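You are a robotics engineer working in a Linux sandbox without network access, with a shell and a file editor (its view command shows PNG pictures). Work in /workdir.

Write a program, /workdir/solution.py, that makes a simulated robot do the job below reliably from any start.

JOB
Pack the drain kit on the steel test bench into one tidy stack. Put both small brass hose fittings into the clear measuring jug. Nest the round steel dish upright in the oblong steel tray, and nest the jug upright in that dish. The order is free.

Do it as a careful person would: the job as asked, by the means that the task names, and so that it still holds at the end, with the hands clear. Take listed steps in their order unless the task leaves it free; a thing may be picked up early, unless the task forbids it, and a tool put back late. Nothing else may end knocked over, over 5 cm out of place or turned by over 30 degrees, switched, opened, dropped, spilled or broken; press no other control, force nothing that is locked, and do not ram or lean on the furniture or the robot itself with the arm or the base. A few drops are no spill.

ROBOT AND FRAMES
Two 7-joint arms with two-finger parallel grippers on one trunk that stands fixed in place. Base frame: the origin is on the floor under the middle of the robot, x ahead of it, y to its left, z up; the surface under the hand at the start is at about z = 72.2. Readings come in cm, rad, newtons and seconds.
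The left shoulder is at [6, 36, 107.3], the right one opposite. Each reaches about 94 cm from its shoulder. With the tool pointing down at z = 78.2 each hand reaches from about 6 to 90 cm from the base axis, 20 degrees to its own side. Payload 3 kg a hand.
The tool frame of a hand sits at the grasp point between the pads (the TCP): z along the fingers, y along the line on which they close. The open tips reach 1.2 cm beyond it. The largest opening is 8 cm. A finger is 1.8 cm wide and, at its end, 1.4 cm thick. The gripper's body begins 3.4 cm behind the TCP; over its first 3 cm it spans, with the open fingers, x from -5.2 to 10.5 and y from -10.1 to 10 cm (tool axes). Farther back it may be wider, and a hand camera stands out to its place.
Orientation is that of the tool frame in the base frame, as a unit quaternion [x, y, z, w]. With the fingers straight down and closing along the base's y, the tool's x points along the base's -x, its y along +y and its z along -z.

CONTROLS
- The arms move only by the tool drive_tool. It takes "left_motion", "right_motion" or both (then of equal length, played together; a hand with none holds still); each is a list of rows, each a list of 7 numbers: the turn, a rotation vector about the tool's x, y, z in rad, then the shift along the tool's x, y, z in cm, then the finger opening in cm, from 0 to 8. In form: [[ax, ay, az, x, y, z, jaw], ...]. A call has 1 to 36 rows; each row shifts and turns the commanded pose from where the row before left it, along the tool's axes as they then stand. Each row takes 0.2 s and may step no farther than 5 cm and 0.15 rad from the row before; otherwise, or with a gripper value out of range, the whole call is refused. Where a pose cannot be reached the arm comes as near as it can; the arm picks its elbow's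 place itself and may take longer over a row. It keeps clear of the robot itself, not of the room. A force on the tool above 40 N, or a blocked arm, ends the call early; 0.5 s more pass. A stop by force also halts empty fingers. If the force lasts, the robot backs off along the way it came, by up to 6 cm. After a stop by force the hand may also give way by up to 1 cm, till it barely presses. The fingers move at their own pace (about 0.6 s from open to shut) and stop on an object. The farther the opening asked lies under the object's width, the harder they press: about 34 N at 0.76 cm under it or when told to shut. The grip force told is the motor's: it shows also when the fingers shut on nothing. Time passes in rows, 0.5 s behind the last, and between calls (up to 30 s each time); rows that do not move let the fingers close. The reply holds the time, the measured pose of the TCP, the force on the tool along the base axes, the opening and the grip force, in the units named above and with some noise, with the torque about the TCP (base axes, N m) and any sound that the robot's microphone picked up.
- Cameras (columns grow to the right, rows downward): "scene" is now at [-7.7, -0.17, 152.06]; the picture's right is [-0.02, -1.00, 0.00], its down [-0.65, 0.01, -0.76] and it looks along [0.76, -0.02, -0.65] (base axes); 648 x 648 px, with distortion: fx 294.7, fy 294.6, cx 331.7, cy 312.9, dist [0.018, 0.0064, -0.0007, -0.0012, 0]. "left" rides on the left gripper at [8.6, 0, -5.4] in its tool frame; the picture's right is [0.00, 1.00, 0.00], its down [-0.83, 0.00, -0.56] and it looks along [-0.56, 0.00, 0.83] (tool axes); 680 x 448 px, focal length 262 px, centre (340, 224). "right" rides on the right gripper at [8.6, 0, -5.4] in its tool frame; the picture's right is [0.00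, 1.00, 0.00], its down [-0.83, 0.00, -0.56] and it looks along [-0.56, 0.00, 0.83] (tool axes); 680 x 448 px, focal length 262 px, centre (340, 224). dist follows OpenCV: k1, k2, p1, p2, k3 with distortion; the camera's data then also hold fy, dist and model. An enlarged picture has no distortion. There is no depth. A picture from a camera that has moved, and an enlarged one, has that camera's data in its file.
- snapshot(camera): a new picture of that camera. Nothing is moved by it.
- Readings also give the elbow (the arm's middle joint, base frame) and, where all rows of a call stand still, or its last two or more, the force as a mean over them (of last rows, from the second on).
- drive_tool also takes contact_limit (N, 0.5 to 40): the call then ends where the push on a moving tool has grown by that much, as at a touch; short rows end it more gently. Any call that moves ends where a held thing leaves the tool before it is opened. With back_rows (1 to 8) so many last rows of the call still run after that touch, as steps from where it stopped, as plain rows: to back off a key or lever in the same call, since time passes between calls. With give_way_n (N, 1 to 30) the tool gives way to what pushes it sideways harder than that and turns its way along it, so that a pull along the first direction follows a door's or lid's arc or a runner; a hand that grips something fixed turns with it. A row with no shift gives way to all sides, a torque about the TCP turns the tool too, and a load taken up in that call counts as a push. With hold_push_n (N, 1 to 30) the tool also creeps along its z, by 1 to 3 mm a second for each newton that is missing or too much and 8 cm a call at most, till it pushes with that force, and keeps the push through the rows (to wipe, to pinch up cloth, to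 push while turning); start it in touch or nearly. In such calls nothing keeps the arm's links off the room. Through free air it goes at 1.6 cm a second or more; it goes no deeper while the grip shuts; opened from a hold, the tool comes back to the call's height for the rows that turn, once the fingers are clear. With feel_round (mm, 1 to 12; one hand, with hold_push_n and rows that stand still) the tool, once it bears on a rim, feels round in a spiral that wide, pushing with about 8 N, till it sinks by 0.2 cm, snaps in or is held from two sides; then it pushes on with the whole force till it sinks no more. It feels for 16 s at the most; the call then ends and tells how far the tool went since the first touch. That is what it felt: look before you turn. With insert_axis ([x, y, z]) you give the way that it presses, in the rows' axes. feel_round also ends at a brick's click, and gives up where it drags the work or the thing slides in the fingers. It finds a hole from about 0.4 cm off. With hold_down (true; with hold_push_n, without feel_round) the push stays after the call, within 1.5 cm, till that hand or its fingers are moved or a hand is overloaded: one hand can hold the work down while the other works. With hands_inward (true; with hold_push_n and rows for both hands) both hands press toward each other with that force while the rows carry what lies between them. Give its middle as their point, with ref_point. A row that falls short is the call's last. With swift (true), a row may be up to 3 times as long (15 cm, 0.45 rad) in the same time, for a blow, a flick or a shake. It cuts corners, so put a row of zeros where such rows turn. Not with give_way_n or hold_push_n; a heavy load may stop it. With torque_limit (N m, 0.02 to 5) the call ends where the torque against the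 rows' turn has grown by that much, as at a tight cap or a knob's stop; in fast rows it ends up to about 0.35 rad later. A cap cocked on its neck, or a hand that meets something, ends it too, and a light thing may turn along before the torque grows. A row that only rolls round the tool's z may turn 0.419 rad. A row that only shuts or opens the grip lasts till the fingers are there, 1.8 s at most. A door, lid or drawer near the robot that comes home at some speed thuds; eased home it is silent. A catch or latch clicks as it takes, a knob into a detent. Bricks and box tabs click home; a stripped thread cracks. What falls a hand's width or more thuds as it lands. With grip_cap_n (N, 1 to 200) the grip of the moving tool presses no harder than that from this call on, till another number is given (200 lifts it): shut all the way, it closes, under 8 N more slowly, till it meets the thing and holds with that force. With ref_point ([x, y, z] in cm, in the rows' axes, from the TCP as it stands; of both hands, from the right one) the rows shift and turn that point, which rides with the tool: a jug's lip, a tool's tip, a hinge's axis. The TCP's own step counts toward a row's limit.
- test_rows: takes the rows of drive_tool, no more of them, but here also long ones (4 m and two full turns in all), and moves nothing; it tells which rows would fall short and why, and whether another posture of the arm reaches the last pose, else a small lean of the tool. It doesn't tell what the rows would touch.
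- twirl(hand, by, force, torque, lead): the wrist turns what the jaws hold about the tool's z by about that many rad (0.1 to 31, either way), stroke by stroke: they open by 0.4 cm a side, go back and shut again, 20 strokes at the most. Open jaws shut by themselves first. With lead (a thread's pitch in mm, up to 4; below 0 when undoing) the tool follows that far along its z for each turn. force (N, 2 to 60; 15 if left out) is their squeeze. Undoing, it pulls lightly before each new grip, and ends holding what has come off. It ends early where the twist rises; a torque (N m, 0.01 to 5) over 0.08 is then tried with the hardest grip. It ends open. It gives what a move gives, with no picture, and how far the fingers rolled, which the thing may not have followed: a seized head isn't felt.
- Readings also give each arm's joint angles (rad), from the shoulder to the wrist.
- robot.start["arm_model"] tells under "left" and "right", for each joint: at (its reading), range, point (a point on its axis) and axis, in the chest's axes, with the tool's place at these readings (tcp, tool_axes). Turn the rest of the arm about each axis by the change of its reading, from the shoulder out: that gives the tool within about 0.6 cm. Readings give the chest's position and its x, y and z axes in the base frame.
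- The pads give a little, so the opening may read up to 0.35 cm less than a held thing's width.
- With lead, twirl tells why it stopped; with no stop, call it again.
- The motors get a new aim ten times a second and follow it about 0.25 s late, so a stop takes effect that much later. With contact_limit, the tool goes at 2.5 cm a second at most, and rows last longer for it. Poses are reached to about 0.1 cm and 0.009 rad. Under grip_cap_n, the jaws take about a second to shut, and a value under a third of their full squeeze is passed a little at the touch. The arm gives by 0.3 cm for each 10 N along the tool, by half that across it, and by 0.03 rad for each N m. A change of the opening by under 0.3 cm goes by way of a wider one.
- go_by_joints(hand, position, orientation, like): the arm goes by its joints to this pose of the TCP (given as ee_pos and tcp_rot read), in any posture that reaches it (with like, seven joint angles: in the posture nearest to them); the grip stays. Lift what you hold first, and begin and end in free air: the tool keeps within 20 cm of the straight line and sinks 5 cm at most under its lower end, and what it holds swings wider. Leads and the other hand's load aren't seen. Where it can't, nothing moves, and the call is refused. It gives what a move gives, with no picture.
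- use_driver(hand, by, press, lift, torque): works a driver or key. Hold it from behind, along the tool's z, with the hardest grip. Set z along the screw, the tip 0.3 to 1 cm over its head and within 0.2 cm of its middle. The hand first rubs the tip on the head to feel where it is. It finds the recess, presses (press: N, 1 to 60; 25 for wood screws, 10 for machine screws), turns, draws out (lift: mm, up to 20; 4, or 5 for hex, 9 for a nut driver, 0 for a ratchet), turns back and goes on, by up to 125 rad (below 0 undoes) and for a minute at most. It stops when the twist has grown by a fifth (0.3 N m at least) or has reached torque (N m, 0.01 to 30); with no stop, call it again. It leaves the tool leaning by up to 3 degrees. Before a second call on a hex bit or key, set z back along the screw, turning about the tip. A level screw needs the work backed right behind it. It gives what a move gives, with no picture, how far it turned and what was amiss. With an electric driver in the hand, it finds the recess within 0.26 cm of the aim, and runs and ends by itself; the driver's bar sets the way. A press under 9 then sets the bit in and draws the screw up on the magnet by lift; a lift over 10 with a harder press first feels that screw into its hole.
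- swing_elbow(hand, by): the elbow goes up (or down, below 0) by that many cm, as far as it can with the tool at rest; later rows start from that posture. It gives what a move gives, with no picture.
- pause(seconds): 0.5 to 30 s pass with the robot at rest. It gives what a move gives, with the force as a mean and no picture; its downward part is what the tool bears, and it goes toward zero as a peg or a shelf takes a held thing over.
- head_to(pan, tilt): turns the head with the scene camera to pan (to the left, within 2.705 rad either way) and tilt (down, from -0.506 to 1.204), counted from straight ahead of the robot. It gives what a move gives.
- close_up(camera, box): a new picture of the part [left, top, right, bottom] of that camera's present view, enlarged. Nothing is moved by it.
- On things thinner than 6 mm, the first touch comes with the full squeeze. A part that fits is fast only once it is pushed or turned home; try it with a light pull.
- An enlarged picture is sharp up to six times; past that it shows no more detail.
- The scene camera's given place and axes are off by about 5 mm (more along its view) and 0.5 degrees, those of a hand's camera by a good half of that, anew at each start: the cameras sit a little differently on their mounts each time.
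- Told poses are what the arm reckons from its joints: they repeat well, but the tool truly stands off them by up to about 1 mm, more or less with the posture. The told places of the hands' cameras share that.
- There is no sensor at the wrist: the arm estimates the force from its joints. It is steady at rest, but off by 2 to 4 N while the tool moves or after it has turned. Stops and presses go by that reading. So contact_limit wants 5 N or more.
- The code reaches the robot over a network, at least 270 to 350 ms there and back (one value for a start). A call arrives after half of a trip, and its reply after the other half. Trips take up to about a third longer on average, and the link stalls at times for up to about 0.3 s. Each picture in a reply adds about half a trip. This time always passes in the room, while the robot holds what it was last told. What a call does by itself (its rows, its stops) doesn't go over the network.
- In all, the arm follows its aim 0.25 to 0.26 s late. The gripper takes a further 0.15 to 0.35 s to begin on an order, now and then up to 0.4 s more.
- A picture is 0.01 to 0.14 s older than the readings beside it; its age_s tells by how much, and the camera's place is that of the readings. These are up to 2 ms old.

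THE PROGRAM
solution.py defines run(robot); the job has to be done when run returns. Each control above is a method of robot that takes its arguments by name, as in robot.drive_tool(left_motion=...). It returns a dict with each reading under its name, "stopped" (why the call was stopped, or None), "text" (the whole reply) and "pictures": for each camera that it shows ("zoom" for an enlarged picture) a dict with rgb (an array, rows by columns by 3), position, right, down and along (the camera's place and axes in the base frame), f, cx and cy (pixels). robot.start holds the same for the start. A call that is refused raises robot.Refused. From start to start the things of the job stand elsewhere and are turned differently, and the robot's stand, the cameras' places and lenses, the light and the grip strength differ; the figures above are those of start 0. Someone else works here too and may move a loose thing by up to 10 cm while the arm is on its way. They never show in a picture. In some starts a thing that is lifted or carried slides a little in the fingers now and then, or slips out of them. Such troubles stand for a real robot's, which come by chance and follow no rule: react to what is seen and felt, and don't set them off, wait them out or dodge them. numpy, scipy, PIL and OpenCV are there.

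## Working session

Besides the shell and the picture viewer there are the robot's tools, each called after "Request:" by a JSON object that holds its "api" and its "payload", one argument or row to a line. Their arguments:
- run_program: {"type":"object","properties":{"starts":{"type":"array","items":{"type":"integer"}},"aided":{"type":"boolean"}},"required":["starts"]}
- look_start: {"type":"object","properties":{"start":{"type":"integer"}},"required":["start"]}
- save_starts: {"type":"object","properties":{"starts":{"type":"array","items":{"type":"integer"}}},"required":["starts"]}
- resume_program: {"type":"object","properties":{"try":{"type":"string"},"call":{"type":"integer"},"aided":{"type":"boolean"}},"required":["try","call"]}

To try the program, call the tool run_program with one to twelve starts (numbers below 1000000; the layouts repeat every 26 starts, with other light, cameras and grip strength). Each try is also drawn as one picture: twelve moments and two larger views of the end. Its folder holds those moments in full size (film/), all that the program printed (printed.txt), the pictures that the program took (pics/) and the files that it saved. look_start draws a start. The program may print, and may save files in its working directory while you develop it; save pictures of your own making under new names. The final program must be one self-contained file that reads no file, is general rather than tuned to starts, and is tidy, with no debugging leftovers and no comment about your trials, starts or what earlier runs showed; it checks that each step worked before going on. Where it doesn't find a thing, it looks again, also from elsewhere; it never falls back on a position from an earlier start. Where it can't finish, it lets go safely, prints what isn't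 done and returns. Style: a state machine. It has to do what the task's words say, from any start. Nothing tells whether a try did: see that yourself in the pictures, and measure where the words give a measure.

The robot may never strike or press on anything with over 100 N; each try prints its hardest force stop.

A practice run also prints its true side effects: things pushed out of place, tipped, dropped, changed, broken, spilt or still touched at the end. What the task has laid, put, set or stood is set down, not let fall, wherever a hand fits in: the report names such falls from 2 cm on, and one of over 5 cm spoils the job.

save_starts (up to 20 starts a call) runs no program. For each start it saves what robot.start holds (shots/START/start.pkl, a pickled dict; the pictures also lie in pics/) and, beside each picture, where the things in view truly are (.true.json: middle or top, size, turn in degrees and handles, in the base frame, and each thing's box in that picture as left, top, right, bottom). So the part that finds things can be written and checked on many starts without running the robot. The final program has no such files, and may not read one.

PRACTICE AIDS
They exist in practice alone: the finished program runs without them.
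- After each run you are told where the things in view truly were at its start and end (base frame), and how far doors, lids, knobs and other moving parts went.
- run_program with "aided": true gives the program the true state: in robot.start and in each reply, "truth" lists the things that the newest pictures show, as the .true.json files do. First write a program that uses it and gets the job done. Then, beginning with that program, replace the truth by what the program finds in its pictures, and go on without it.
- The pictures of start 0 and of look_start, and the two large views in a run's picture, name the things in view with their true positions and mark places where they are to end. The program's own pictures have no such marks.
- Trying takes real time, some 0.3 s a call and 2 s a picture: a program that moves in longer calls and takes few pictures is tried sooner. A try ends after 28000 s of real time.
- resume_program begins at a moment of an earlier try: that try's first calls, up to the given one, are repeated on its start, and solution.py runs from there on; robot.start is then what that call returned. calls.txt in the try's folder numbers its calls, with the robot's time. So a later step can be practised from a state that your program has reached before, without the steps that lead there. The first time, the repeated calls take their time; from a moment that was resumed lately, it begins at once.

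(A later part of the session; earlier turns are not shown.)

Request:
{"api": "run_program", "payload": {
  "starts": [1,2,3,4,16,23],
  "aided": true
}}

```text
start 1: the program ran to its end; ended at 272 s after 111 calls; force stops 0; side effects: none; picture: runs/025_start1/film.png
truly, at the start (base frame, cm): brass hose nipple middle [69.0, -39.7, 73.9], turned -22.0 degrees; jug top [67.0, -25.5, 72.6], turned -90.0 degrees; brass hose union middle [64.9, -5.2, 73.7], turned 141.0 degrees; steel parts dish middle [82.3, 13.0, 74.3], turned 83.0 degrees; drip tray top [80.0, -8.5, 72.6], turned -90.0 degrees; measuring jug middle [67.0, -27.0, 79.4], turned -90.0 degrees; parts dish top [82.3, 13.0, 73.6], turned 83.0 degrees; motor shaft middle [67.8, -59.4, 83.5], turned to 0.0 degrees (shut 0.0, open 360.0)
truly, at the end (base frame, cm): brass hose nipple middle [82.2, -8.7, 78.0], turned 138.0 degrees; jug top [79.2, -8.1, 76.3], turned 104.0 degrees; brass hose union middle [79.0, -8.3, 77.8], turned -113.0 degrees; steel parts dish middle [79.1, -8.5, 76.6], turned -172.0 degrees; drip tray top [80.0, -8.5, 72.6], turned -90.0 degrees; measuring jug middle [79.1, -6.7, 83.1], turned 104.0 degrees; parts dish top [79.1, -8.5, 75.9], turned -172.0 degrees
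truly, parts that move: motor shaft turns from 0 (shut) to 360 (open) degrees: 0 at the start, 0 to 0 on the way, 0 at the end; drive isolator turns from 0 (shut) to 90 (open) degrees: 0 at the start, 0 to 0 on the way, 0 at the end
-0.33  0.84  0.11]
   #78 in hand dish sh 0.50 seen 0.64 [79.55 -8.34 77.75] y102 t0.2 err [ 0.55  0.16 -0.75] truetilt 1 gap 0.26
   #79 confirm tray True sh 0.89 seen 0.41 [79.76 -8.42 72.2 ] y90 t0.0 err [-0.24  0.08  0.  ] truetilt 0 dyaw -179.9
#79 t201 perch left cost 2.4 [ 74.19 -13.22  78.49] lean 23 yaw -49 jaw 1.6 j [ 0.79  0.89 -0.1   1.2  -0.33  0.84  0.11]
   #81 perch sh 0.62/0.82 seen 0.39 rel [ 0.05 -0.1   6.67] tilt 0.2 true [0.  0.8 7.1] tilt 0 cam [ 1.22 13.21 11.89] trayh -0.41
#83 t207 release gap 0.26 F [ 0.8 -0.6 -2.4] at [ 74.09 -13.22  78.19] j [ 0.88  1.39 -0.49  0.73  0.19  0.84 -0.1 ]
   #86 confirm dish True sh 0.76 seen 1.00 [78.72 -8.5  74.28] y101 t1.0 err [-0.35  0.01 -0.22] truetilt 1
#86 t211 choose gap 1.66 F [-1.1 -0.3  0.2] at [ 68.89 -14.33  91.02] j [ 1.09  0.98 -0.56  1.2   0.18  0.83 -0.13]
the right hand takes the jug to the dish
#86 t211 approach right cost 0.0 [58.97  1.83 84.8 ] lean 4 yaw 134 jaw 3.0 j [ 0.61  0.33  0.    1.87  0.01  0.88 -1.74]
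   #90 confirm jug True sh 0.46 seen 1.00 [63.2   5.58 72.2 ] y138 t0.0 err [-0.2  -0.32  0.  ] truetilt 0 dyaw 2.2
#90 t228 grasp right cost 0.0 [59.4   1.33 84.8 ] lean 4 yaw 138 jaw 3.0 j [ 0.6   0.33  0.    1.86  0.02  0.88 -1.82]
#93 t239 lift gap 0.42 F [ 2.1 -0.1  1.3] at [59.37  1.28 84.86] j [ 0.73  0.58 -0.12  1.87  0.14  0.63 -1.9 ]
   #95 in hand jug sh 0.45 seen 0.66 [63.02  4.91 76.06] y133 t0.9 err [-0.08 -0.39 -0.04] truetilt 1 dyaw -1.4 gap 0.42
#95 t241 carry right cost 0.0 [73.6  -9.99 88.36] lean 5 yaw 108 jaw 2.2 j [ 0.37  0.51  0.    1.5   0.    1.06 -1.53]
   #97 in hand jug sh 0.37 seen 0.67 [78.74 -8.54 80.52] y100 t0.3 err [-0.26 -0.34 -0.18] truetilt 1 dyaw -4.2 gap 0.42
   #98 confirm dish True sh 0.64 seen 0.52 [78.94 -8.39 74.16] y101 t3.6 err [-0.16 -0.02 -0.35] truetilt 1
#98 t246 set_down right cost 0.0 [73.7  -9.87 88.35] lean 5 yaw 108 jaw 2.2 j [ 0.37  0.5  -0.    1.51 -0.    1.04 -1.52]
   touch True [-3.7, -4.3, -3.5, -3.4, -3.1, -3.3, -2.9, -0.9]
#107 t262 release gap 0.42 F [ 0.2 -0.3 -0.7] at [73.66 -9.92 88.53] j [ 0.59  0.73 -0.27  1.54  0.24  0.82 -1.65]
   #110 confirm jug True sh 0.52 seen 1.00 [78.87 -8.42 75.32] y102 t3.2 err [-0.33 -0.32 -0.58] truetilt 2 dyaw -2.4
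#110 t267 choose gap 2.24 F [ 0.8 -0.1 -0.9] at [ 72.56 -10.39 102.36] j [ 0.62  0.52 -0.32  1.5   0.18  1.05 -1.62]
#110 t267 wind_up gap 2.24 F [ 0.8 -0.1 -0.9] at [ 72.56 -10.39 102.36] j [ 0.62  0.52 -0.32  1.5   0.18  1.05 -1.62]
The drain kit is packed.

start 2: the program ran to its end; ended at 556 s after 199 calls; force stops 0; side effects: none; picture: runs/025_start2/film.png
truly, at the start (base frame, cm): brass hose nipple middle [66.0, -37.1, 73.9], turned -134.0 degrees; jug top [67.2, -7.2, 72.6], turned 177.0 degrees; brass hose union middle [62.7, 14.7, 73.7], turned 87.0 degrees; steel parts dish middle [66.9, 31.7, 74.3], turned -16.0 degrees; drip tray top [91.5, 21.9, 72.6], turned 175.0 degrees; measuring jug middle [65.7, -7.1, 79.4], turned 177.0 degrees; parts dish top [66.9, 31.7, 73.6], turned -16.0 degrees; motor shaft middle [67.8, -39.4, 83.5], turned to 0.0 degrees (shut 0.0, open 360.0)
truly, at the end (base frame, cm): brass hose nipple middle [66.0, -37.1, 73.9], turned -134.0 degrees; jug top [67.2, -7.2, 72.6], turned 177.0 degrees; brass hose union middle [62.7, 14.7, 73.7], turned 87.0 degrees; steel parts dish middle [66.9, 31.7, 74.3], turned -16.0 degrees; drip tray top [91.5, 21.9, 72.6], turned 175.0 degrees; measuring jug middle [65.7, -7.1, 79.4], turned 177.0 degrees; parts dish top [66.9, 31.7, 73.6], turned -16.0 degrees
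truly, parts that move: motor shaft turns from 0 (shut) to 360 (open) degrees: 0 at the start, 0 to 0 on the way, 0 at the end; drive isolator turns from 0 (shut) to 90 (open) degrees: 0 at the start, 0 to 0 on the way, 0 at the end
.66, 14.69]), 'union err [-0.04 -0.01] dyaw 3 tilt 0'), (array([ 65.68, -37.25]), 'nipple err [-0.32 -0.15] dyaw -16 tilt 0')] clutter 447
#162 t436 choose 
the left hand takes the fitting to the jug
#162 t436 approach left cost 0.0 [62.66 14.69 74.  ] lean 0 yaw -150 jaw 5.2 j [ 0.36  0.43 -0.    2.01 -0.    0.7  -2.26]
approach: a fitting is no longer where it was
#166 t460 recover gap 5.22 F [ 0.7 -1.   1.3] at [62.69 14.7  87.98] j [-0.01  0.46  0.38  2.01 -0.25  0.72 -2.1 ]
#168 t463 survey 
   #174 bench sh 0.45 seen 1.57 [ 55.74 -14.03  72.2 ] y0 t0.0
   #175 confirm jug True sh 0.44 seen 0.90 [67.01 -6.67 72.2 ] y177 t0.0 err [-0.19  0.53  0.  ] truetilt 0 dyaw -0.3
   #176 confirm dish True sh 0.74 seen 1.00 [66.7 32.  72.2] y-0 t0.0 err [-0.2  0.3  0. ] truetilt 0
   #177 confirm tray True sh 0.80 seen 1.00 [91.37 22.57 72.2 ] y175 t0.0 err [-0.13  0.67  0.  ] truetilt 0 dyaw 0.1
   fittings [(array([62.62, 14.99]), 'union err [-0.08  0.29] dyaw 3 tilt 0'), (array([ 66.19, -37.48]), 'nipple err [ 0.19 -0.38] dyaw -16 tilt 0'), (array([ 84.59, -57.96]), 'nipple err [ 18.59 -20.86] dyaw -16 tilt 0')] clutter 200
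#177 t478 choose 
the left hand takes the fitting to the jug
#177 t478 approach left cost 0.0 [62.62 14.99 74.  ] lean 0 yaw -150 jaw 5.2 j [ 0.36  0.42 -0.    2.02 -0.    0.7  -2.26]
approach: a fitting is no longer where it was
#182 t504 recover gap 5.22 F [-0.7 -0.8 -0.8] at [62.6  14.95 88.07] j [ 0.18  0.43  0.18  2.02 -0.11  0.7  -2.19]
#184 t508 survey 
   #190 bench sh 0.47 seen 1.46 [ 55.71 -13.93  72.2 ] y-0 t0.0
   #191 confirm jug True sh 0.56 seen 1.00 [66.71 -7.1  72.2 ] y176 t0.0 err [-0.49  0.1   0.  ] truetilt 0 dyaw -1.0
   #192 confirm dish True sh 0.57 seen 0.69 [66.59 32.02 72.2 ] y0 t0.0 err [-0.31  0.32  0.  ] truetilt 0
   #193 confirm tray True sh 0.78 seen 1.00 [91.36 22.37 72.2 ] y175 t0.0 err [-0.14  0.47  0.  ] truetilt 0 dyaw -0.0
   fittings [(array([62.68, 14.87]), 'union err [-0.02  0.17] dyaw 3 tilt 0'), (array([ 65.73, -37.17]), 'nipple err [-0.27 -0.07] dyaw -16 tilt 0')] clutter 466
#193 t523 choose 
the left hand takes the fitting to the jug
#193 t523 approach left cost 0.0 [62.68 14.87 74.  ] lean 0 yaw -150 jaw 5.2 j [ 0.36  0.43 -0.    2.01 -0.    0.7  -2.26]
approach: a fitting is no longer where it was
#197 t545 wind_up gap 5.22 F [-1.8 -1.2 -1.6] at [62.73 14.86 87.97] j [ 0.11  0.44  0.26  2.01 -0.15  0.71 -2.16]
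Not done: both fittings into the jug; the dish into the tray; the jug into the dish

start 3: the program ran to its end; ended at 260 s after 106 calls; force stops 0; side effects: none; picture: runs/025_start3/film.png
truly, at the start (base frame, cm): brass hose nipple middle [42.2, -37.0, 73.9], turned 112.0 degrees; jug top [33.7, -11.1, 72.6], turned -120.0 degrees; brass hose union middle [33.8, 7.3, 73.7], turned -125.0 degrees; steel parts dish middle [36.9, 34.5, 74.3], turned 110.0 degrees; drip tray top [58.7, 34.8, 72.6], turned 85.0 degrees; measuring jug middle [33.0, -12.4, 79.4], turned -120.0 degrees; parts dish top [36.9, 34.5, 73.6], turned 110.0 degrees; steel drip tray middle [58.7, 34.8, 73.9], turned 85.0 degrees; black spray gun middle [55.3, -6.8, 73.8], turned -80.0 degrees
truly, at the end (base frame, cm): brass hose nipple middle [42.2, -37.0, 73.9], turned 112.0 degrees; jug top [33.7, -11.1, 72.6], turned -120.0 degrees; brass hose union middle [33.2, -11.7, 74.1], turned -169.0 degrees; steel parts dish middle [36.9, 34.5, 74.3], turned 110.0 degrees; drip tray top [58.7, 34.8, 72.6], turned 85.0 degrees; measuring jug middle [33.0, -12.4, 79.4], turned -120.0 degrees; parts dish top [36.9, 34.5, 73.6], turned 110.0 degrees; motor shaft middle [37.8, -59.4, 83.5], turned to 0.0 degrees (shut 0.0, open 360.0); black spray gun middle [55.3, -6.8, 73.8], turned -80.0 degrees
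truly, parts that move: motor shaft turns from 0 (shut) to 360 (open) degrees: 0 at the start, 0 to 0 on the way, 0 at the end; speed dial of the drive turns from 0 (shut) to 240 (open) degrees: 0 at the start, 0 to 0 on the way, 0 at the end; run key of the drive slides from 0 (shut) to 4 (open) mm: -0 at the start, -0 to -0 on the way, -0 at the end
 72.2 ] y85 t0.0 err [-0.14  0.58  0.  ] truetilt 0 dyaw -0.1
   fittings [(array([ 41.7 , -36.46]), 'nipple err [-0.5   0.54] dyaw -22 tilt 0')] clutter 498
#75 t179 choose 
the left hand takes the fitting to the jug
#75 t179 approach left cost 6.1 [ 42.05 -35.05  75.16] lean 37 yaw -30 jaw 8.0 j [ 1.43  0.79 -0.21  1.54 -0.74  0.66  1.41]
approach: the left arm fell short
#78 t196 recover gap 7.98 F [-1.4 -0.8  0.8] at [ 34.   -33.63  89.8 ] j [ 0.94  0.79  0.45  1.51 -1.19  0.94  1.54]
recover: the left arm fell short
#80 t198 recover 
#80 t198 survey 
survey: the left arm fell short
#81 t199 recover 
#81 t199 survey 
   #86 bench sh 0.44 seen 1.48 [ 25.77 -32.71  72.2 ] y-0 t0.0
   #87 confirm jug True sh 0.57 seen 1.00 [ 33.37 -10.88  72.2 ] y-121 t0.0 err [-0.33  0.22  0.  ] truetilt 0 dyaw -0.6
   #88 confirm dish True sh 0.73 seen 1.00 [36.92 34.35 72.2 ] y-0 t0.0 err [ 0.02 -0.15  0.  ] truetilt 0
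   #89 confirm tray True sh 0.81 seen 0.92 [58.82 34.79 72.2 ] y85 t0.0 err [ 0.12 -0.01  0.  ] truetilt 0 dyaw -0.0
   fittings [(array([ 42.12, -36.73]), 'nipple err [-0.08  0.27] dyaw -22 tilt 0')] clutter 617
#89 t210 choose 
the left hand takes the fitting to the jug
#89 t210 approach left cost 10.1 [ 41.97 -35.28  75.1 ] lean 60 yaw 170 jaw 8.0 j [ 1.63  0.86 -0.27  1.59 -1.25  0.85 -0.87]
approach: the left arm fell short
#92 t229 recover gap 7.98 F [ 0.4 -1.2  1.2] at [ 28.92 -16.16  94.99] j [ 1.01  0.29  0.33  2.06 -0.88  1.08  0.01]
recover: the left arm fell short
#94 t231 recover 
#94 t231 survey 
   #99 bench sh 0.49 seen 1.07 [ 25.86 -33.81  72.2 ] y-0 t0.0
   #100 confirm jug True sh 0.54 seen 1.00 [ 33.49 -10.67  72.2 ] y-119 t0.0 err [-0.21  0.43  0.  ] truetilt 0 dyaw 0.7
   #101 confirm dish True sh 0.59 seen 1.00 [36.92 34.37 72.2 ] y-0 t0.0 err [ 0.02 -0.13  0.  ] truetilt 0
   #102 confirm tray True sh 0.85 seen 0.72 [58.6  35.47 72.2 ] y85 t0.0 err [-0.1   0.67  0.  ] truetilt 0 dyaw -0.0
   fittings [(array([ 41.72, -36.45]), 'nipple err [-0.48  0.55] dyaw -22 tilt 0')] clutter 519
#102 t241 choose 
the left hand takes the fitting to the jug
#102 t241 approach left cost 6.3 [ 42.08 -35.04  75.16] lean 37 yaw -30 jaw 8.0 j [ 1.43  0.79 -0.21  1.54 -0.74  0.66  1.41]
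approach: the left arm fell short
#105 t258 wind_up gap 7.98 F [ 0.  -0.4  1.5] at [ 33.93 -33.57  90.23] j [ 0.93  0.78  0.46  1.52 -1.19  0.95  1.54]
wind_up: the left arm fell short
Not done: both fittings into the jug; the dish into the tray; the jug into the dish

start 4: the program ran to its end; ended at 377 s after 145 calls; force stops 0; side effects: none; picture: runs/025_start4/film.png
truly, at the start (base frame, cm): brass hose nipple middle [71.0, -39.3, 73.9], turned -87.0 degrees; jug top [62.3, -27.2, 72.6], turned 86.0 degrees; brass hose union middle [62.0, -4.8, 73.7], turned -90.0 degrees; steel parts dish middle [86.8, 26.9, 74.3], turned -5.0 degrees; drip tray top [90.4, 3.3, 72.6], turned 51.0 degrees; measuring jug middle [62.4, -25.8, 79.4], turned 86.0 degrees; parts dish top [86.8, 26.9, 73.6], turned -5.0 degrees; motor shaft middle [67.8, -54.4, 83.5], turned to 0.0 degrees (shut 0.0, open 360.0)
truly, at the end (base frame, cm): brass hose nipple middle [90.1, -0.5, 78.0], turned 127.0 degrees; jug top [89.4, -1.9, 76.3], turned -113.0 degrees; brass hose union middle [86.6, -2.5, 77.8], turned 100.0 degrees; steel parts dish middle [89.5, -1.5, 76.6], turned -77.0 degrees; measuring jug middle [88.8, -3.2, 83.2], turned -113.0 degrees; parts dish top [89.5, -1.5, 75.9], turned -77.0 degrees
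truly, parts that move: motor shaft turns from 0 (shut) to 360 (open) degrees: 0 at the start, 0 to 0 on the way, 0 at the end; drive isolator turns from 0 (shut) to 90 (open) degrees: 0 at the start, 0 to 0 on the way, 0 at the end
 #110 confirm tray True sh 0.62 seen 0.44 [89.49 -1.63 72.2 ] y63 t0.0 err [ 0.19 -0.33  0.  ] truetilt 0 dyaw -0.6
#110 t297 perch left cost 2.5 [84.77  3.75 77.73] lean 20 yaw -135 jaw 1.6 j [ 0.3   0.87  0.06  1.26  0.18  0.72 -2.14]
   #112 perch sh 0.48/0.75 seen 0.44 rel [0.05 0.06 6.71] tilt 0.5 true [-0.04 -0.13  6.5 ] tilt 1 cam [11.42  5.48 12.74] trayh -0.23
#114 t304 release gap 0.43 F [-0.7  0.8 -1.7] at [84.82  3.5  77.49] j [ 0.23  1.43  0.37  0.64 -0.22  0.79 -2.  ]
   #117 confirm dish True sh 0.66 seen 1.00 [89.62 -1.82 74.5 ] y-32 t0.9 err [ 0.1  -0.29  0.  ] truetilt 1
#117 t310 choose gap 1.62 F [-1.7 -0.3 -1.8] at [81.6   7.16 90.43] j [ 0.07  0.92  0.38  1.26 -0.18  0.71 -1.97]
the right hand takes the jug to the dish
#117 t310 approach right cost 4.4 [60.05 -5.45 85.28] lean 24 yaw 135 jaw 3.0 j [ 0.27  0.4   0.05  1.76  0.43  1.14 -2.24]
   #121 confirm jug True sh 0.51 seen 1.00 [63.91 -1.95 72.2 ] y-46 t0.0 err [ 0.11 -0.25  0.  ] truetilt 0 dyaw 1.8
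#121 t325 grasp right cost 4.5 [59.79 -5.9  85.28] lean 24 yaw 136 jaw 3.0 j [ 0.27  0.39  0.05  1.77  0.43  1.14 -2.25]
#124 t336 lift gap 0.46 F [ 0.4 -0.6 -0.4] at [59.74 -5.9  85.37] j [ 0.3   0.55  0.13  1.89  0.47  0.85 -2.27]
   #126 in hand jug sh 0.52 seen 0.61 [63.65 -2.17 76.38] y-47 t1.3 err [ 0.15 -0.17  0.28] truetilt 1 dyaw 3.4 gap 0.46
#126 t338 carry right cost 1.6 [84.27 -0.01 88.76] lean 24 yaw 76 jaw 2.2 j [ 0.29  0.79  0.07  1.13  0.28  0.93 -1.11]
   #128 in hand jug sh 0.33 seen 0.63 [89.15 -1.41 80.55] y-106 t1.9 err [ 0.05 -0.11  0.55] truetilt 3 dyaw 8.0 gap 0.46
   #129 confirm dish True sh 0.99 seen 0.23 [89.2  -1.74 74.83] y-32 t2.2 err [-0.23 -0.21  0.33] truetilt 1
#129 t344 set_down right cost 0.7 [83.93 -0.23 89.11] lean 25 yaw 77 jaw 2.2 j [ 0.3   0.74  0.07  1.23  0.29  0.86 -1.12]
   touch True [-1.5, -1.6, -0.4, -0.6, -1.4, -0.9, 0.8, 1.0, 3.2]
#139 t363 release gap 0.43 F [-1.6 -0.3  3.8] at [83.98 -0.27 89.25] j [ 0.42  1.13 -0.06  0.85  0.4   0.84 -1.12]
   #142 confirm jug False sh 0.28 seen 1.00 [89.31 -1.86 76.39] y-106 t0.4 err [-0.09  0.04  0.49] truetilt 0 dyaw 6.9
   #144 confirm jug True sh 0.45 seen 1.00 [89.04 -2.04 76.1 ] y-134 t1.5 err [-0.36 -0.14  0.2 ] truetilt 0 dyaw -21.1
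#144 t368 choose gap 2.24 F [-0.3  0.7 -1.4] at [ 80.97  -5.17 101.87] j [ 0.39  0.74 -0.06  1.21  0.39  0.88 -1.17]
#144 t368 wind_up gap 2.24 F [-0.3  0.7 -1.4] at [ 80.97  -5.17 101.87] j [ 0.39  0.74 -0.06  1.21  0.39  0.88 -1.17]
The drain kit is packed.

start 16: the program ran to its end; ended at 259 s after 117 calls; force stops 0; side effects: none; picture: runs/025_start16/film.png
truly, at the start (base frame, cm): brass hose nipple middle [75.2, 7.8, 73.9], turned -75.0 degrees; jug top [46.4, 36.5, 72.6], turned -45.0 degrees; brass hose union middle [33.0, 48.3, 73.7], turned -112.0 degrees; steel parts dish middle [25.1, 75.2, 74.3], turned -77.0 degrees; drip tray top [41.4, 62.8, 72.6], turned 151.0 degrees; measuring jug middle [47.4, 35.5, 79.4], turned -45.0 degrees; steel drip tray middle [41.4, 62.8, 73.9], turned 151.0 degrees; black spray gun middle [64.1, 44.6, 73.8], turned -35.0 degrees; black filter housing middle [72.1, 60.3, 76.6], turned -45.0 degrees
truly, at the end (base frame, cm): brass hose nipple middle [38.2, 62.7, 77.6], turned 175.0 degrees; jug top [41.2, 62.8, 76.3], turned -25.0 degrees; brass hose union middle [41.0, 60.5, 77.5], turned 3.0 degrees; steel parts dish middle [41.4, 62.6, 76.6], turned -51.0 degrees; drip tray top [41.4, 62.8, 72.6], turned 151.0 degrees; measuring jug middle [42.0, 61.3, 83.1], turned -25.0 degrees; parts dish top [41.4, 62.7, 75.9], turned -51.0 degrees; steel drip tray middle [41.4, 62.8, 73.9], turned 151.0 degrees
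truly, parts that move: motor shaft turns from 0 (shut) to 360 (open) degrees: 0 at the start, 0 to 0 on the way, 0 at the end
jaw 2.2 j [-0.65 -0.03  0.    2.21 -0.02  1.03 -1.38]
   touch True [-2.8, -3.1, -2.3, -3.4, -3.5, -2.2, -2.8, -3.1, -2.1, 0.9]
#80 t196 release gap 0.32 F [0.5 2.4 1.1] at [45.44 66.68 88.7 ] j [-0.55  0.19 -0.11  2.35  0.01  0.68 -1.4 ]
   #83 confirm jug False sh 0.28 seen 1.00 [41.74 63.14 75.7 ] y-28 t0.2 err [ 0.34  0.24 -0.3 ] truetilt 3 dyaw 2.9
   #85 confirm jug True sh 0.35 seen 1.00 [42.19 65.32 76.09] y-30 t4.3 err [0.79 2.42 0.09] truetilt 3 dyaw 1.3
#85 t200 choose gap 2.2 F [-1.1  1.1 -0.6] at [ 46.34  67.05 102.51] j [-0.53 -0.03 -0.12  2.21 -0.02  1.03 -1.38]
the left hand takes the jug to the dish
#85 t200 approach left cost 0.0 [44.06 70.4  88.81] lean 5 yaw -30 jaw 3.0 j [-0.78 -0.04 -0.    2.23  0.1   0.97 -1.35]
   #87 confirm jug False sh 0.35 seen 1.00 [42.19 65.32 76.09] y-30 t4.3 err [0.79 2.42 0.09] truetilt 3 dyaw 1.3
   #89 confirm jug True sh 0.33 seen 1.00 [41.55 63.01 75.42] y131 t2.6 err [ 0.15  0.11 -0.58] truetilt 3 dyaw 161.7
#89 t206 grasp left cost 0.1 [44.66 67.16 88.24] lean 2 yaw -34 jaw 3.0 j [-0.67 -0.06  0.    2.27 -0.01  0.97 -1.26]
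#92 t220 lift gap 0.35 F [-1.4 -0.1  0. ] at [44.67 67.15 88.36] j [-0.54  0.18 -0.13  2.39  0.04  0.61 -1.31]
   #94 in hand jug sh 0.28 seen 0.68 [42.3  63.17 79.48] y135 t3.1 err [ 0.3   0.27 -0.32] truetilt 3 dyaw 161.2 gap 0.35
#94 t221 carry left cost 0.0 [44.59 67.59 88.15] lean 5 yaw -35 jaw 2.2 j [-0.69 -0.01 -0.    2.2   0.    1.03 -1.29]
   #96 in hand jug sh 0.40 seen 0.68 [41.73 63.52 80.73] y134 t1.0 err [ 0.23  0.62 -0.17] truetilt 1 dyaw 158.9 gap 0.35
   #97 confirm dish True sh 0.99 seen 0.25 [41.49 63.33 74.72] y151 t3.4 err [0.1  0.51 0.22] truetilt 2
#97 t224 set_down left cost 0.1 [44.26 67.5  88.5 ] lean 5 yaw -34 jaw 2.2 j [-0.7  -0.02 -0.    2.21  0.02  1.04 -1.31]
   touch True [-2.3, -3.3, -3.0, -3.7, -3.9, -3.1, -3.0, -2.9, -2.1, -2.4, -3.0, -2.5, 1.3]
#111 t248 release gap 0.35 F [ 0.6 -0.5  1.4] at [44.29 67.55 88.1 ] j [-0.55  0.2  -0.14  2.35  0.08  0.68 -1.35]
   #114 confirm jug False sh 0.27 seen 1.00 [41.49 63.22 75.76] y134 t0.4 err [ 0.29  0.42 -0.14] truetilt 9 dyaw 159.0
   #116 confirm jug True sh 0.33 seen 1.00 [41.16 64.86 76.1 ] y-78 t1.4 err [-0.04  2.06  0.2 ] truetilt 9 dyaw -53.1
#116 t253 choose gap 2.24 F [ 0.8 -0.5  0.5] at [ 44.89  68.4  101.97] j [-0.54 -0.02 -0.16  2.22  0.02  1.03 -1.31]
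#116 t253 wind_up gap 2.24 F [ 0.8 -0.5  0.5] at [ 44.89  68.4  101.97] j [-0.54 -0.02 -0.16  2.22  0.02  1.03 -1.31]
The drain kit is packed.

start 23: the program ran to its end; ended at 275 s after 104 calls; force stops 0; side effects: none; picture: runs/025_start23/film.png
truly, at the start (base frame, cm): brass hose nipple middle [45.2, -49.4, 73.9], turned -143.0 degrees; jug top [46.4, -15.3, 72.6], turned 106.0 degrees; brass hose union middle [47.9, 7.1, 73.7], turned 108.0 degrees; steel parts dish middle [54.3, 38.2, 74.3], turned 49.0 degrees; drip tray top [71.4, 14.7, 72.6], turned -123.0 degrees; measuring jug middle [46.0, -13.9, 79.4], turned 106.0 degrees; parts dish top [54.3, 38.2, 73.6], turned 49.0 degrees; black spray gun middle [65.3, -17.3, 73.8], turned -80.0 degrees; motor shaft middle [47.8, -49.4, 83.5], turned to 0.0 degrees (shut 0.0, open 360.0); drive isolator middle [88.6, -1.1, 120.9], turned to 0.0 degrees (shut 0.0, open 90.0); black filter housing middle [82.0, -11.9, 76.6], turned -90.0 degrees; steel drip tray middle [71.4, 14.7, 73.9], turned -123.0 degrees
truly, at the end (base frame, cm): brass hose nipple middle [46.0, -41.6, 73.9], turned -139.0 degrees; jug top [46.4, -15.3, 72.6], turned 106.0 degrees; brass hose union middle [46.3, -15.4, 74.1], turned 88.0 degrees; steel parts dish middle [54.3, 38.2, 74.3], turned 49.0 degrees; drip tray top [71.4, 14.7, 72.6], turned -123.0 degrees; measuring jug middle [46.0, -13.9, 79.4], turned 106.0 degrees; parts dish top [54.3, 38.2, 73.6], turned 49.0 degrees; motor shaft middle [47.8, -49.4, 83.5], turned to 0.0 degrees (shut 0.0, open 360.0); black spray gun middle [65.3, -17.3, 73.8], turned -80.0 degrees
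truly, parts that move: motor shaft turns from 0 (shut) to 360 (open) degrees: 0 at the start, 0 to 0 on the way, 0 at the end; drive isolator turns from 0 (shut) to 90 (open) degrees: 0 at the start, 0 to 0 on the way, 0 at the end
 0.02]
approach: a fitting is no longer where it was
#69 t181 recover gap 5.2 F [ 0.6 -0.1  1.2] at [ 66.91 -69.32  87.82] j [-0.39  0.77 -0.14  1.4   0.11  1.16 -0.03]
#71 t184 survey 
   #76 bench sh 0.37 seen 1.49 [ 35.96 -24.2   72.2 ] y0 t0.0
   #77 confirm jug True sh 0.57 seen 1.00 [ 46.45 -15.49  72.2 ] y104 t0.0 err [ 0.05 -0.19  0.  ] truetilt 0 dyaw -1.8
   #78 confirm dish True sh 0.80 seen 1.00 [53.78 38.11 72.2 ] y0 t0.0 err [-0.52 -0.09  0.  ] truetilt 0
   #79 confirm tray True sh 0.86 seen 1.00 [71.9  14.78 72.2 ] y57 t0.0 err [0.5  0.08 0.  ] truetilt 0 dyaw 179.6
   fittings [(array([ 45.91, -41.63]), 'nipple err [-0.09 -0.03] dyaw -11 tilt 0')] clutter 1014
#79 t194 choose 
the left hand takes the fitting to the jug
#79 t194 approach left cost 11.8 [ 45.66 -39.86  75.33] lean 61 yaw 150 jaw 8.0 j [ 1.56  0.99 -0.32  1.42 -1.3   0.7  -1.07]
approach: the left arm fell short
#82 t223 recover gap 7.98 F [-1.4  1.5  0.4] at [ 35.73 -19.69  92.15] j [ 0.88  0.49  0.42  1.9  -1.17  1.11 -0.3 ]
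recover: the left arm fell short
#84 t226 recover 
#84 t226 survey 
   #89 bench sh 0.38 seen 1.08 [ 36.15 -24.01  72.2 ] y-0 t0.0
   #90 confirm jug True sh 0.55 seen 1.00 [ 46.61 -15.3   72.2 ] y105 t0.0 err [0.21 0.   0.  ] truetilt 0 dyaw -1.4
   #91 confirm dish True sh 0.75 seen 0.50 [54.72 38.25 72.2 ] y-0 t0.0 err [0.42 0.05 0.  ] truetilt 0
   #92 confirm tray True sh 0.89 seen 1.00 [71.83 14.73 72.2 ] y57 t0.0 err [0.43 0.03 0.  ] truetilt 0 dyaw 179.6
   fittings [(array([ 45.96, -41.63]), 'nipple err [-0.04 -0.03] dyaw -11 tilt 0')] clutter 828
#92 t236 choose 
the left hand takes the fitting to the jug
#92 t236 approach left cost 11.2 [ 45.71 -39.87  75.33] lean 61 yaw 150 jaw 8.0 j [ 1.56  0.99 -0.32  1.42 -1.3   0.7  -1.07]
approach: the left arm fell short
#95 t265 recover gap 7.98 F [-1.8  1.3  0.4] at [ 37.17 -20.9   91.78] j [ 0.79  0.57  0.53  1.85 -1.32  1.19 -0.5 ]
recover: the left arm fell short
#97 t267 recover 
#97 t267 survey 
survey: the left arm fell short
#98 t268 recover 
#98 t268 survey 
survey: the left arm fell short
#99 t269 recover 
#99 t269 survey 
survey: the left arm fell short
#100 t270 recover 
#100 t270 survey 
survey: the left arm fell short
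#101 t271 recover 
#101 t271 survey 
survey: the left arm fell short
#102 t272 recover 
#102 t272 survey 
survey: the left arm fell short
#103 t274 wind_up 
wind_up: the left arm fell short
Not done: both fittings into the jug; the dish into the tray; the jug into the dish
```

```bash
cd /workdir; sed 's/ j \[.*//' runs/025_start2/printed.txt | head -30; echo ------; cat runs/025_start3/printed.txt | head -60 | cut -c1-200
```

```text
#0 t0 first_look 
   #0 bench sh 0.26 seen 2.13 [ 55.7  -14.02  72.2 ] y-0 t0.0
#0 t0 survey 
   #6 bench sh 0.46 seen 1.47 [ 55.74 -13.92  72.2 ] y-0 t0.0
   #7 confirm jug True sh 0.57 seen 1.00 [66.66 -7.11 72.2 ] y176 t0.0 err [-0.54  0.09  0.  ] truetilt 0 dyaw -1.0
   #8 confirm dish True sh 0.57 seen 0.70 [66.5  31.98 72.2 ] y-0 t0.0 err [-0.4   0.28  0.  ] truetilt 0
   #9 confirm tray True sh 0.77 seen 1.00 [91.29 22.36 72.2 ] y175 t0.0 err [-0.21  0.46  0.  ] truetilt 0 dyaw -0.1
   fittings [(array([62.68, 14.92]), 'union err [-0.02  0.22] dyaw 3 tilt 0'), (array([ 65.63, -37.23]), 'nipple err [-0.37 -0.13] dyaw -16 tilt 0')] clutter 570
#9 t12 choose 
the left hand takes the fitting to the jug
#9 t12 approach left cost 0.0 [62.68 14.92 74.  ] lean 0 yaw -150 jaw 5.2
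approach: a fitting is no longer where it was
#13 t35 recover gap 5.22 F [1.  0.7 1.2] at [62.74 14.91 88.02]
#15 t38 survey 
   #21 bench sh 0.51 seen 1.04 [ 55.85 -13.76  72.2 ] y-0 t0.0
   #22 confirm jug True sh 0.49 seen 1.00 [66.73 -6.98 72.2 ] y177 t0.0 err [-0.47  0.22  0.  ] truetilt 0 dyaw -0.1
   #23 confirm dish True sh 0.71 seen 1.00 [66.44 31.78 72.2 ] y-0 t0.0 err [-0.46  0.08  0.  ] truetilt 0
   #24 confirm tray True sh 0.79 seen 1.00 [91.16 22.21 72.2 ] y175 t0.0 err [-0.34  0.31  0.  ] truetilt 0 dyaw -0.0
   fittings [(array([62.65, 14.66]), 'union err [-0.05 -0.04] dyaw 3 tilt 0'), (array([ 65.65, -37.33]), 'nipple err [-0.35 -0.23] dyaw -16 tilt 0')] clutter 458
#24 t54 choose 
the left hand takes the fitting to the jug
#24 t54 approach left cost 0.0 [62.65 14.66 74.  ] lean 0 yaw -150 jaw 5.2
approach: a fitting is no longer where it was
#28 t77 recover gap 5.22 F [-0.3 -1.1  0.5] at [62.66 14.71 88.02]
#30 t80 survey 
   #36 bench sh 0.47 seen 1.56 [ 55.79 -14.04  72.2 ] y0 t0.0
   #37 confirm jug True sh 0.46 seen 0.90 [66.99 -6.68 72.2 ] y177 t0.0 err [-0.21  0.52  0.  ] truetilt 0 dyaw -0.4
   #38 confirm dish True sh 0.73 seen 1.00 [66.69 31.98 72.2 ] y-0 t0.0 err [-0.21  0.28  0.  ] truetilt 0
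   #39 confirm tray True sh 0.78 seen 1.00 [91.39 22.59 72.2 ] y175 t0.0 err [-0.11  0.69  0.  ] truetilt 0 dyaw 0.1
   fittings [(array([62.62, 14.99]), 'union err [-0.08  0.29] dyaw 3 tilt 0'), (array([ 66.18, -37.47]), 'nipple err [ 0.18 -0.37] dyaw -16 tilt 0'), (array([ 84.57, -57.95]), 'nipple err [ 18.57 -20.85] dyaw -16 tilt 0')] clutter 204
------
#0 t0 first_look 
   #0 bench sh 0.25 seen 1.32 [ 27.53 -33.31  72.2 ] y-0 t0.0
#0 t0 survey 
   #6 bench sh 0.44 seen 1.46 [ 25.77 -32.69  72.2 ] y-0 t0.0
   #7 confirm jug True sh 0.50 seen 1.00 [ 33.64 -10.86  72.2 ] y-116 t0.0 err [-0.06  0.24  0.  ] truetilt 0 dyaw 3.9
   #8 confirm dish True sh 0.77 seen 1.00 [36.88 34.38 72.2 ] y-0 t0.0 err [-0.02 -0.12  0.  ] truetilt 0
   #9 confirm tray True sh 0.84 seen 1.00 [58.78 34.79 72.2 ] y85 t0.0 err [ 0.08 -0.01  0.  ] truetilt 0 dyaw -0.1
   fittings [(array([33.82,  7.21]), 'union err [ 0.02 -0.09] dyaw -25 tilt 0'), (array([ 42.05, -36.66]), 'nipple err [-0.15  0.34] dyaw -22 tilt 0')] clutter 754
#9 t10 choose 
the left hand takes the fitting to the jug
#9 t10 approach left cost 0.4 [33.82  7.21 74.09] lean 10 yaw -90 jaw 5.2 j [ 0.87  0.04 -0.    2.57 -0.18  0.67 -0.55]
   #14 fitting U sh 0.50 seen 1.01 [33.7   7.38] union err [-0.1   0.08] dyaw 0 tilt 0
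#14 t31 grasp left cost 0.6 [33.7   7.38 74.09] lean 10 yaw -65 jaw 5.2 j [ 0.84  0.06 -0.    2.54 -0.08  0.71 -0.24]
#17 t44 lift gap 3.38 F [ 0.6 -0.3  0.4] at [33.77  7.44 74.12] j [ 0.92  0.43 -0.09  2.57 -0.04  0.31 -0.26]
#18 t46 carry left cost 0.0 [ 33.64 -10.86  84.3 ] lean 0 yaw -110 jaw 4.6 j [ 1.04  0.1  -0.    2.19 -0.    0.85 -0.88]
   #20 confirm jug True sh 0.36 seen 0.91 [ 33.45 -11.03  72.2 ] y-121 t0.0 err [-0.25  0.07  0.  ] truetilt 0 dyaw -1.3
#20 t51 drop_in left cost 0.0 [ 33.45 -11.03  84.3 ] lean 0 yaw -110 jaw 4.6 j [ 1.04  0.1  -0.    2.19 -0.    0.86 -0.87]
   #24 brass area 8.2
#24 t60 choose gap 4.58 F [-1.5 -2.1 -2.9] at [ 33.42 -11.07  98.35] j [ 0.99  0.1   0.05  2.19 -0.    0.86 -0.88]
the left hand takes the fitting to the jug
#24 t60 approach left cost 10.2 [ 41.9  -35.21  75.1 ] lean 60 yaw 170 jaw 8.0 j [ 1.63  0.86 -0.27  1.6  -1.25  0.85 -0.87]
approach: the left arm fell short
#25 t69 recover gap 7.98 F [-0.6 -1.7  0.4] at [ 30.75 -22.71  91.56] j [ 1.28  0.48  0.01  1.85 -0.7   0.95 -0.83]
recover: the left arm fell short
#27 t72 recover 
#27 t72 survey 
   #32 bench sh 0.49 seen 1.07 [ 25.82 -33.8   72.2 ] y-0 t0.0
   #33 confirm jug True sh 0.54 seen 1.00 [ 33.45 -10.65  72.2 ] y-119 t0.0 err [-0.25  0.45  0.  ] truetilt 0 dyaw 0.7
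   #34 confirm dish True sh 0.57 seen 1.00 [36.94 34.36 72.2 ] y0 t0.0 err [ 0.04 -0.14  0.  ] truetilt 0
   #35 confirm tray True sh 0.83 seen 1.00 [58.8  34.72 72.2 ] y85 t0.0 err [ 0.1  -0.08  0.  ] truetilt 0 dyaw -0.1
   fittings [(array([ 41.66, -36.4 ]), 'nipple err [-0.54  0.6 ] dyaw -22 tilt 0')] clutter 540
#35 t82 choose 
the left hand takes the fitting to the jug
#35 t82 approach left cost 6.2 [ 42.01 -34.99  75.16] lean 37 yaw -30 jaw 8.0 j [ 1.43  0.79 -0.21  1.54 -0.74  0.66  1.41]
approach: the left arm fell short
#37 t98 recover gap 7.98 F [-0.5  1.3 -1.3] at [ 33.74 -32.39  90.62] j [ 0.91  0.75  0.47  1.56 -1.17  0.96  1.54]
recover: the left arm fell short
#39 t100 recover 
#39 t100 survey 
   #45 bench sh 0.41 seen 1.56 [ 25.83 -33.28  72.2 ] y0 t0.0
   #46 confirm jug True sh 0.56 seen 1.00 [ 33.65 -11.08  72.2 ] y-118 t0.0 err [-0.05  0.02  0.  ] truetilt 0 dyaw 1.8
   #47 confirm dish True sh 0.65 seen 1.01 [36.91 34.37 72.2 ] y0 t0.0 err [ 0.01 -0.13  0.  ] truetilt 0
   #48 confirm tray True sh 0.82 seen 0.93 [58.79 34.83 72.2 ] y85 t0.0 err [0.09 0.03 0.  ] truetilt 0 dyaw 0.2
   fittings [(array([ 41.93, -36.72]), 'nipple err [-0.27  0.28] dyaw -22 tilt 0'), (array([ 54.27, -77.22]), 'nipple err [ 12.07 -40.22] dyaw -22 tilt 0')] clutter 661
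#48 t113 choose 
the right hand takes the fitting to the jug
#48 t113 approach right cost 1.9 [ 54.27 -77.22  74.19] lean 20 yaw 90 jaw 5.2 j [-0.86  0.74  0.05  1.46  0.22  1.21 -2.5 ]
approach: a fitting is no longer where it was
#52 t134 recover gap 5.2 F [ 1.9 -0.1  1.7] at [ 54.26 -82.08  87.25] j [-0.68  0.75 -0.19  1.45  0.38  1.25 -2.58]
#54 t137 survey 
   #59 bench sh 0.45 seen 1.48 [ 25.79 -32.67  72.2 ] y-0 t0.0
   #60 confirm jug True sh 0.57 seen 1.00 [ 33.38 -10.87  72.2 ] y-119 t0.0 err [-0.32  0.23  0.  ] truetilt 0 dyaw 0.8
   #61 confirm dish True sh 0.75 seen 1.00 [36.9  34.36 72.2 ] y-0 t0.0 err [-0.   -0.14  0.  ] truetilt 0
   #62 confirm tray True sh 0.82 seen 0.91 [58.81 34.78 72.2 ] y85 t0.0 err [ 0.11 -0.02  0.  ] truetilt 0 dyaw -0.1
   fittings [(array([ 42.1 , -36.71]), 'nipple err [-0.1   0.29] dyaw -22 tilt 0')] clutter 598
#62 t147 choose 
the left hand takes the fitting to the jug
#62 t147 approach left cost 10.1 [ 41.95 -35.26  75.1 ] lean 60 yaw 170 jaw 8.0 j [ 1.63  0.86 -0.27  1.6  -1.25  0.85 -0.87]
approach: the left arm fell short
#65 t167 recover gap 7.98 F [-0.2  1.3  0.4] at [ 29.07 -15.9   94.88] j [ 1.01  0.29  0.34  2.07 -0.88  1.09  0.  ]
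```

```bash
cd /workdir && cat runs/025_start23/printed.txt | head -62 | cut -c1-190; head -c 1500 runs/025_start3/calls.txt
```

```text
#0 t0 first_look 
   #0 bench sh 0.31 seen 1.49 [ 36.48 -23.6   72.2 ] y0 t0.0
#0 t0 survey 
   #6 bench sh 0.36 seen 1.48 [ 35.93 -24.15  72.2 ] y0 t0.0
   #7 confirm jug True sh 0.52 seen 1.00 [ 46.49 -15.45  72.2 ] y104 t0.0 err [ 0.09 -0.15  0.  ] truetilt 0 dyaw -2.0
   #8 confirm dish True sh 0.80 seen 1.01 [53.74 38.13 72.2 ] y0 t0.0 err [-0.56 -0.07  0.  ] truetilt 0
   #9 confirm tray True sh 0.88 seen 1.00 [71.91 14.79 72.2 ] y57 t0.0 err [0.51 0.09 0.  ] truetilt 0 dyaw 179.6
   fittings [(array([47.39,  6.99]), 'union err [-0.51 -0.11] dyaw -18 tilt 0'), (array([ 45.27, -49.56]), 'nipple err [ 0.07 -0.16] dyaw -7 tilt 0')] clutter 1115
#9 t11 choose 
the left hand takes the fitting to the jug
#9 t11 approach left cost 0.0 [47.39  6.99 74.  ] lean 0 yaw -90 jaw 5.2 j [ 0.61  0.19 -0.    2.38 -0.    0.57 -0.96]
   #14 fitting U sh 0.60 seen 1.00 [47.81  7.59] union err [-0.09  0.49] dyaw 0 tilt 0
#14 t30 grasp left cost 0.2 [47.81  7.59 74.  ] lean 0 yaw -72 jaw 5.2 j [ 0.6   0.19 -0.    2.38 -0.    0.57 -0.66]
#17 t43 lift gap 3.38 F [ 0.3  0.2 -0.3] at [47.77  7.57 73.88] j [ 0.66  0.56 -0.05  2.31  0.08  0.26 -0.72]
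#18 t44 carry left cost 0.0 [ 46.49 -15.45  84.3 ] lean 0 yaw -102 jaw 4.6 j [ 0.9   0.4  -0.    1.75 -0.    0.99 -0.88]
carry: the left arm stopped: stopped in row 15 (left hand): the held thing left the tool; the commanded pose is now the measured one
#19 t48 recover gap 0.0 F [-0.8  1.  -1.1] at [47.27 -2.16 90.48] j [ 0.73  0.27  0.02  2.17 -0.01  0.69 -0.73]
#21 t51 survey 
   #26 bench sh 0.38 seen 1.05 [ 36.2  -23.99  72.2 ] y0 t0.0
   #27 confirm jug True sh 0.60 seen 1.00 [ 46.61 -15.3   72.2 ] y105 t0.0 err [ 0.21 -0.    0.  ] truetilt 0 dyaw -1.3
   #28 confirm dish True sh 0.74 seen 0.50 [54.72 38.25 72.2 ] y0 t0.0 err [0.42 0.05 0.  ] truetilt 0
   #29 confirm tray True sh 0.88 seen 1.00 [71.83 14.72 72.2 ] y57 t0.0 err [0.43 0.02 0.  ] truetilt 0 dyaw 179.6
   fittings [(array([47.11,  3.37]), 'union err [-0.59 -0.23] dyaw -13 tilt 0'), (array([ 45.23, -49.58]), 'nipple err [ 0.03 -0.18] dyaw -7 tilt 0')] clutter 852
#29 t62 choose 
the left hand takes the fitting to the jug
#29 t62 approach left cost 0.0 [47.11  3.37 74.  ] lean 0 yaw -90 jaw 5.2 j [ 0.67  0.24 -0.    2.31 -0.    0.59 -0.9 ]
   #34 fitting U sh 0.60 seen 1.00 [47.59  4.09] union err [-0.11  0.49] dyaw 0 tilt 0
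#34 t81 grasp left cost 0.1 [47.59  4.09 74.  ] lean 0 yaw -77 jaw 5.2 j [ 0.65  0.24 -0.    2.32 -0.    0.59 -0.68]
#37 t93 lift gap 3.38 F [-0.3  2.5  0.8] at [47.58  4.08 73.91] j [ 0.54  0.59  0.09  2.25 -0.19  0.3  -0.55]
#38 t94 carry left cost 0.0 [ 46.61 -15.3   84.3 ] lean 0 yaw -92 jaw 4.6 j [ 0.9   0.4  -0.    1.75 -0.    0.99 -0.7 ]
   #40 confirm jug True sh 0.54 seen 0.89 [ 46.32 -14.85  72.2 ] y107 t0.0 err [-0.08  0.45  0.  ] truetilt 0 dyaw 0.9
#40 t100 drop_in left cost 0.0 [ 46.32 -14.85  84.3 ] lean 0 yaw -92 jaw 4.6 j [ 0.9   0.39 -0.    1.77 -0.    0.98 -0.7 ]
   #44 brass area 9.0
#44 t108 choose gap 4.58 F [-3.3  0.  -2.3] at [ 46.33 -14.84  98.42] j [ 0.64  0.4   0.29  1.77 -0.13  0.99 -0.62]
the right hand takes the fitting to the jug
#44 t108 approach right cost 12.1 [ 43.78 -49.48  75.33] lean 61 yaw -110 jaw 8.0 j [-1.1   0.39  0.08  2.43  0.99  1.19  0.21]
   #49 fitting N sh 0.54 seen 1.00 [ 45.17 -49.7 ] nipple err [-0.03 -0.3 ] dyaw -0 tilt 0
#49 t126 approach right cost 11.2 [ 43.88 -49.02  75.33] lean 61 yaw -133 jaw 8.0 j [-1.09  0.23  0.05  2.75  1.43  1.07  0.08]
   #52 fitting N sh 0.52 seen 1.00 [ 45.21 -49.65] nipple err [ 0.01 -0.25] dyaw -1 tilt 0
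#52 t131 grasp right cost 11.2 [ 43.92 -48.98  75.33] lean 61 yaw -134 jaw 8.0 j [-1.09  0.22  0.05  2.75  1.43  1.06  0.08]
grasp: the fingers did not close on the fitting
#55 t144 recover gap 0.0 F [0.  3.8 2.9] at [ 43.87 -49.04  75.39] j [-0.53  0.5  -0.12  2.59  1.9   1.1  -0.04]
#57 t148 survey 
   #62 bench sh 0.37 seen 1.56 [ 36.02 -24.16  72.2 ] y0 t0.0
   #63 confirm jug True sh 0.54 seen 1.00 [ 46.48 -15.68  72.2 ] y102 t0.0 err [ 0.08 -0.38  0.  ] truetilt 0 dyaw -3.7
   #64 confirm dish True sh 0.75 seen 1.00 [53.81 38.06 72.2 ] y0 t0.0 err [-0.49 -0.14  0.  ] truetilt 0
   #65 confirm tray True sh 0.85 seen 1.00 [70.96 14.64 72.2 ] y57 t0.0 err [-0.44 -0.06  0.  ] truetilt 0 dyaw 179.6
   fittings [(array([ 45.09, -41.65]), 'nipple err [-0.91 -0.05] dyaw -11 tilt 0'), (array([ 64.74, -68.03]), 'nipple err [ 18.74 -26.43] dyaw -11 tilt 0')] clutter 645
#65 t159 choose 
the right hand takes the fitting to the jug
#65 t159 approach right cost 0.7 [ 64.74 -68.03  74.09] lean 10 yaw -30 jaw 5.2 j [-0.5   0.76  0.    1.4   0.    1.15  0.02]
approach: a fitting is no longer where it was
#69 t181 recover gap 5.2 F [ 0.6 -0.1  1.2] at [ 66.91 -69.32  87.82] j [-0.39  0.77 -0.14  1.4   0.11  1.16 -0.03]
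#71 t184 survey 
   #76 bench sh 0.37 seen 1.49 [ 35.96 -24.2   72.2 ] y0 t0.0
   #77 confirm jug True sh 0.57 seen 1.00 [ 46.45 -15.49  72.2 ] y104 t0.0 err [ 0.05 -0.19  0.  ] truetilt 0 dyaw -1.8
   #78 confirm dish True sh 0.80 seen 1.00 [53.78 38.11 72.2 ] y0 t0.0 err [-0.52 -0.09  0.  ] truetilt 0
   #79 confirm tray True sh 0.86 seen 1.00 [71.9  14.78 72.2 ] y57 t0.0 err [0.5  0.08 0.  ] truetilt 0 dyaw 179.6
   fittings [(array([ 45.91, -41.63]), 'nipple err [-0.09 -0.03] dyaw -11 tilt 0')] clutter 1014
#79 t194 choose 
the left hand takes the fitting to the jug
#79 t194 approach left cost 11.8 [ 45.66 -39.86  75.33] lean 61 yaw 150 jaw 8.0 j [ 1.56  0.99 -0.32  1.42 -1.3   0.7  -1.07]
1 2.9 s go_by_joints
2 5.5 s go_by_joints
3 8.4 s go_by_joints
4 10.1 s go_by_joints
5 10.4 s snapshot
6 10.9 s snapshot
7 12.5 s close_up
8 13.4 s close_up
9 14.6 s close_up
10 23.6 s go_by_joints
11 29.1 s drive_tool
12 30.9 s drive_tool
13 31.3 s snapshot
14 31.8 s close_up
15 35.3 s drive_tool
16 41.8 s drive_tool
17 43.9 s drive_tool
18 45.8 s drive_tool
19 50.6 s drive_tool
20 51.0 s close_up
21 55.0 s drive_tool
22 56.7 s drive_tool
23 59.5 s drive_tool
24 59.9 s snapshot
25 69.4 s drive_tool
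26 70.4 s drive_tool
27 71.5 s drive_tool
28 77.8 s drive_tool
29 79.9 s go_by_joints
30 82.3 s go_by_joints
31 82.6 s snapshot
32 83.2 s snapshot
33 84.7 s close_up
34 85.8 s close_up
35 87.0 s close_up
36 92.6 s go_by_joints
37 98.1 s drive_tool
38 99.1 s drive_tool
39 100.2 s drive_tool
40 107.1 s drive_tool
41 108.2 s drive_tool
42 111.3 s go_by_joints
43 112.7 s go_by_joints
44 113.0 s snapshot
45 113.5 s snapshot
46 115.1 s close_up
47 116.2 s close_up
48 117.2 s close_up
49 127.9 s go_by_joints
50 132.8 s drive_tool
51 134.2 s drive_tool
52 134.6 s snapshot
53 135.8 s drive_tool
54 137.2 s drive_tool
55 142.1 s drive_tool
56 145.1 s go_by_joints
57 147.0 s go_by_joints
58 147.4 s snapshot
59 147.9 s snapshot
60 149.7 s close_up
61 150.7 s close_up
62 152.0 s close_up
63 159.9 s go_by_joints
64 165.8 s drive_tool
65 166.8 s drive_tool
66 167.8 s drive_tool
67 168.8 s drive_tool
68 174.5 s drive_tool
69 176.4 s go_by_joints
70 178.8 s go_by_joints
71 179.1 s snapshot
72 179.7
```

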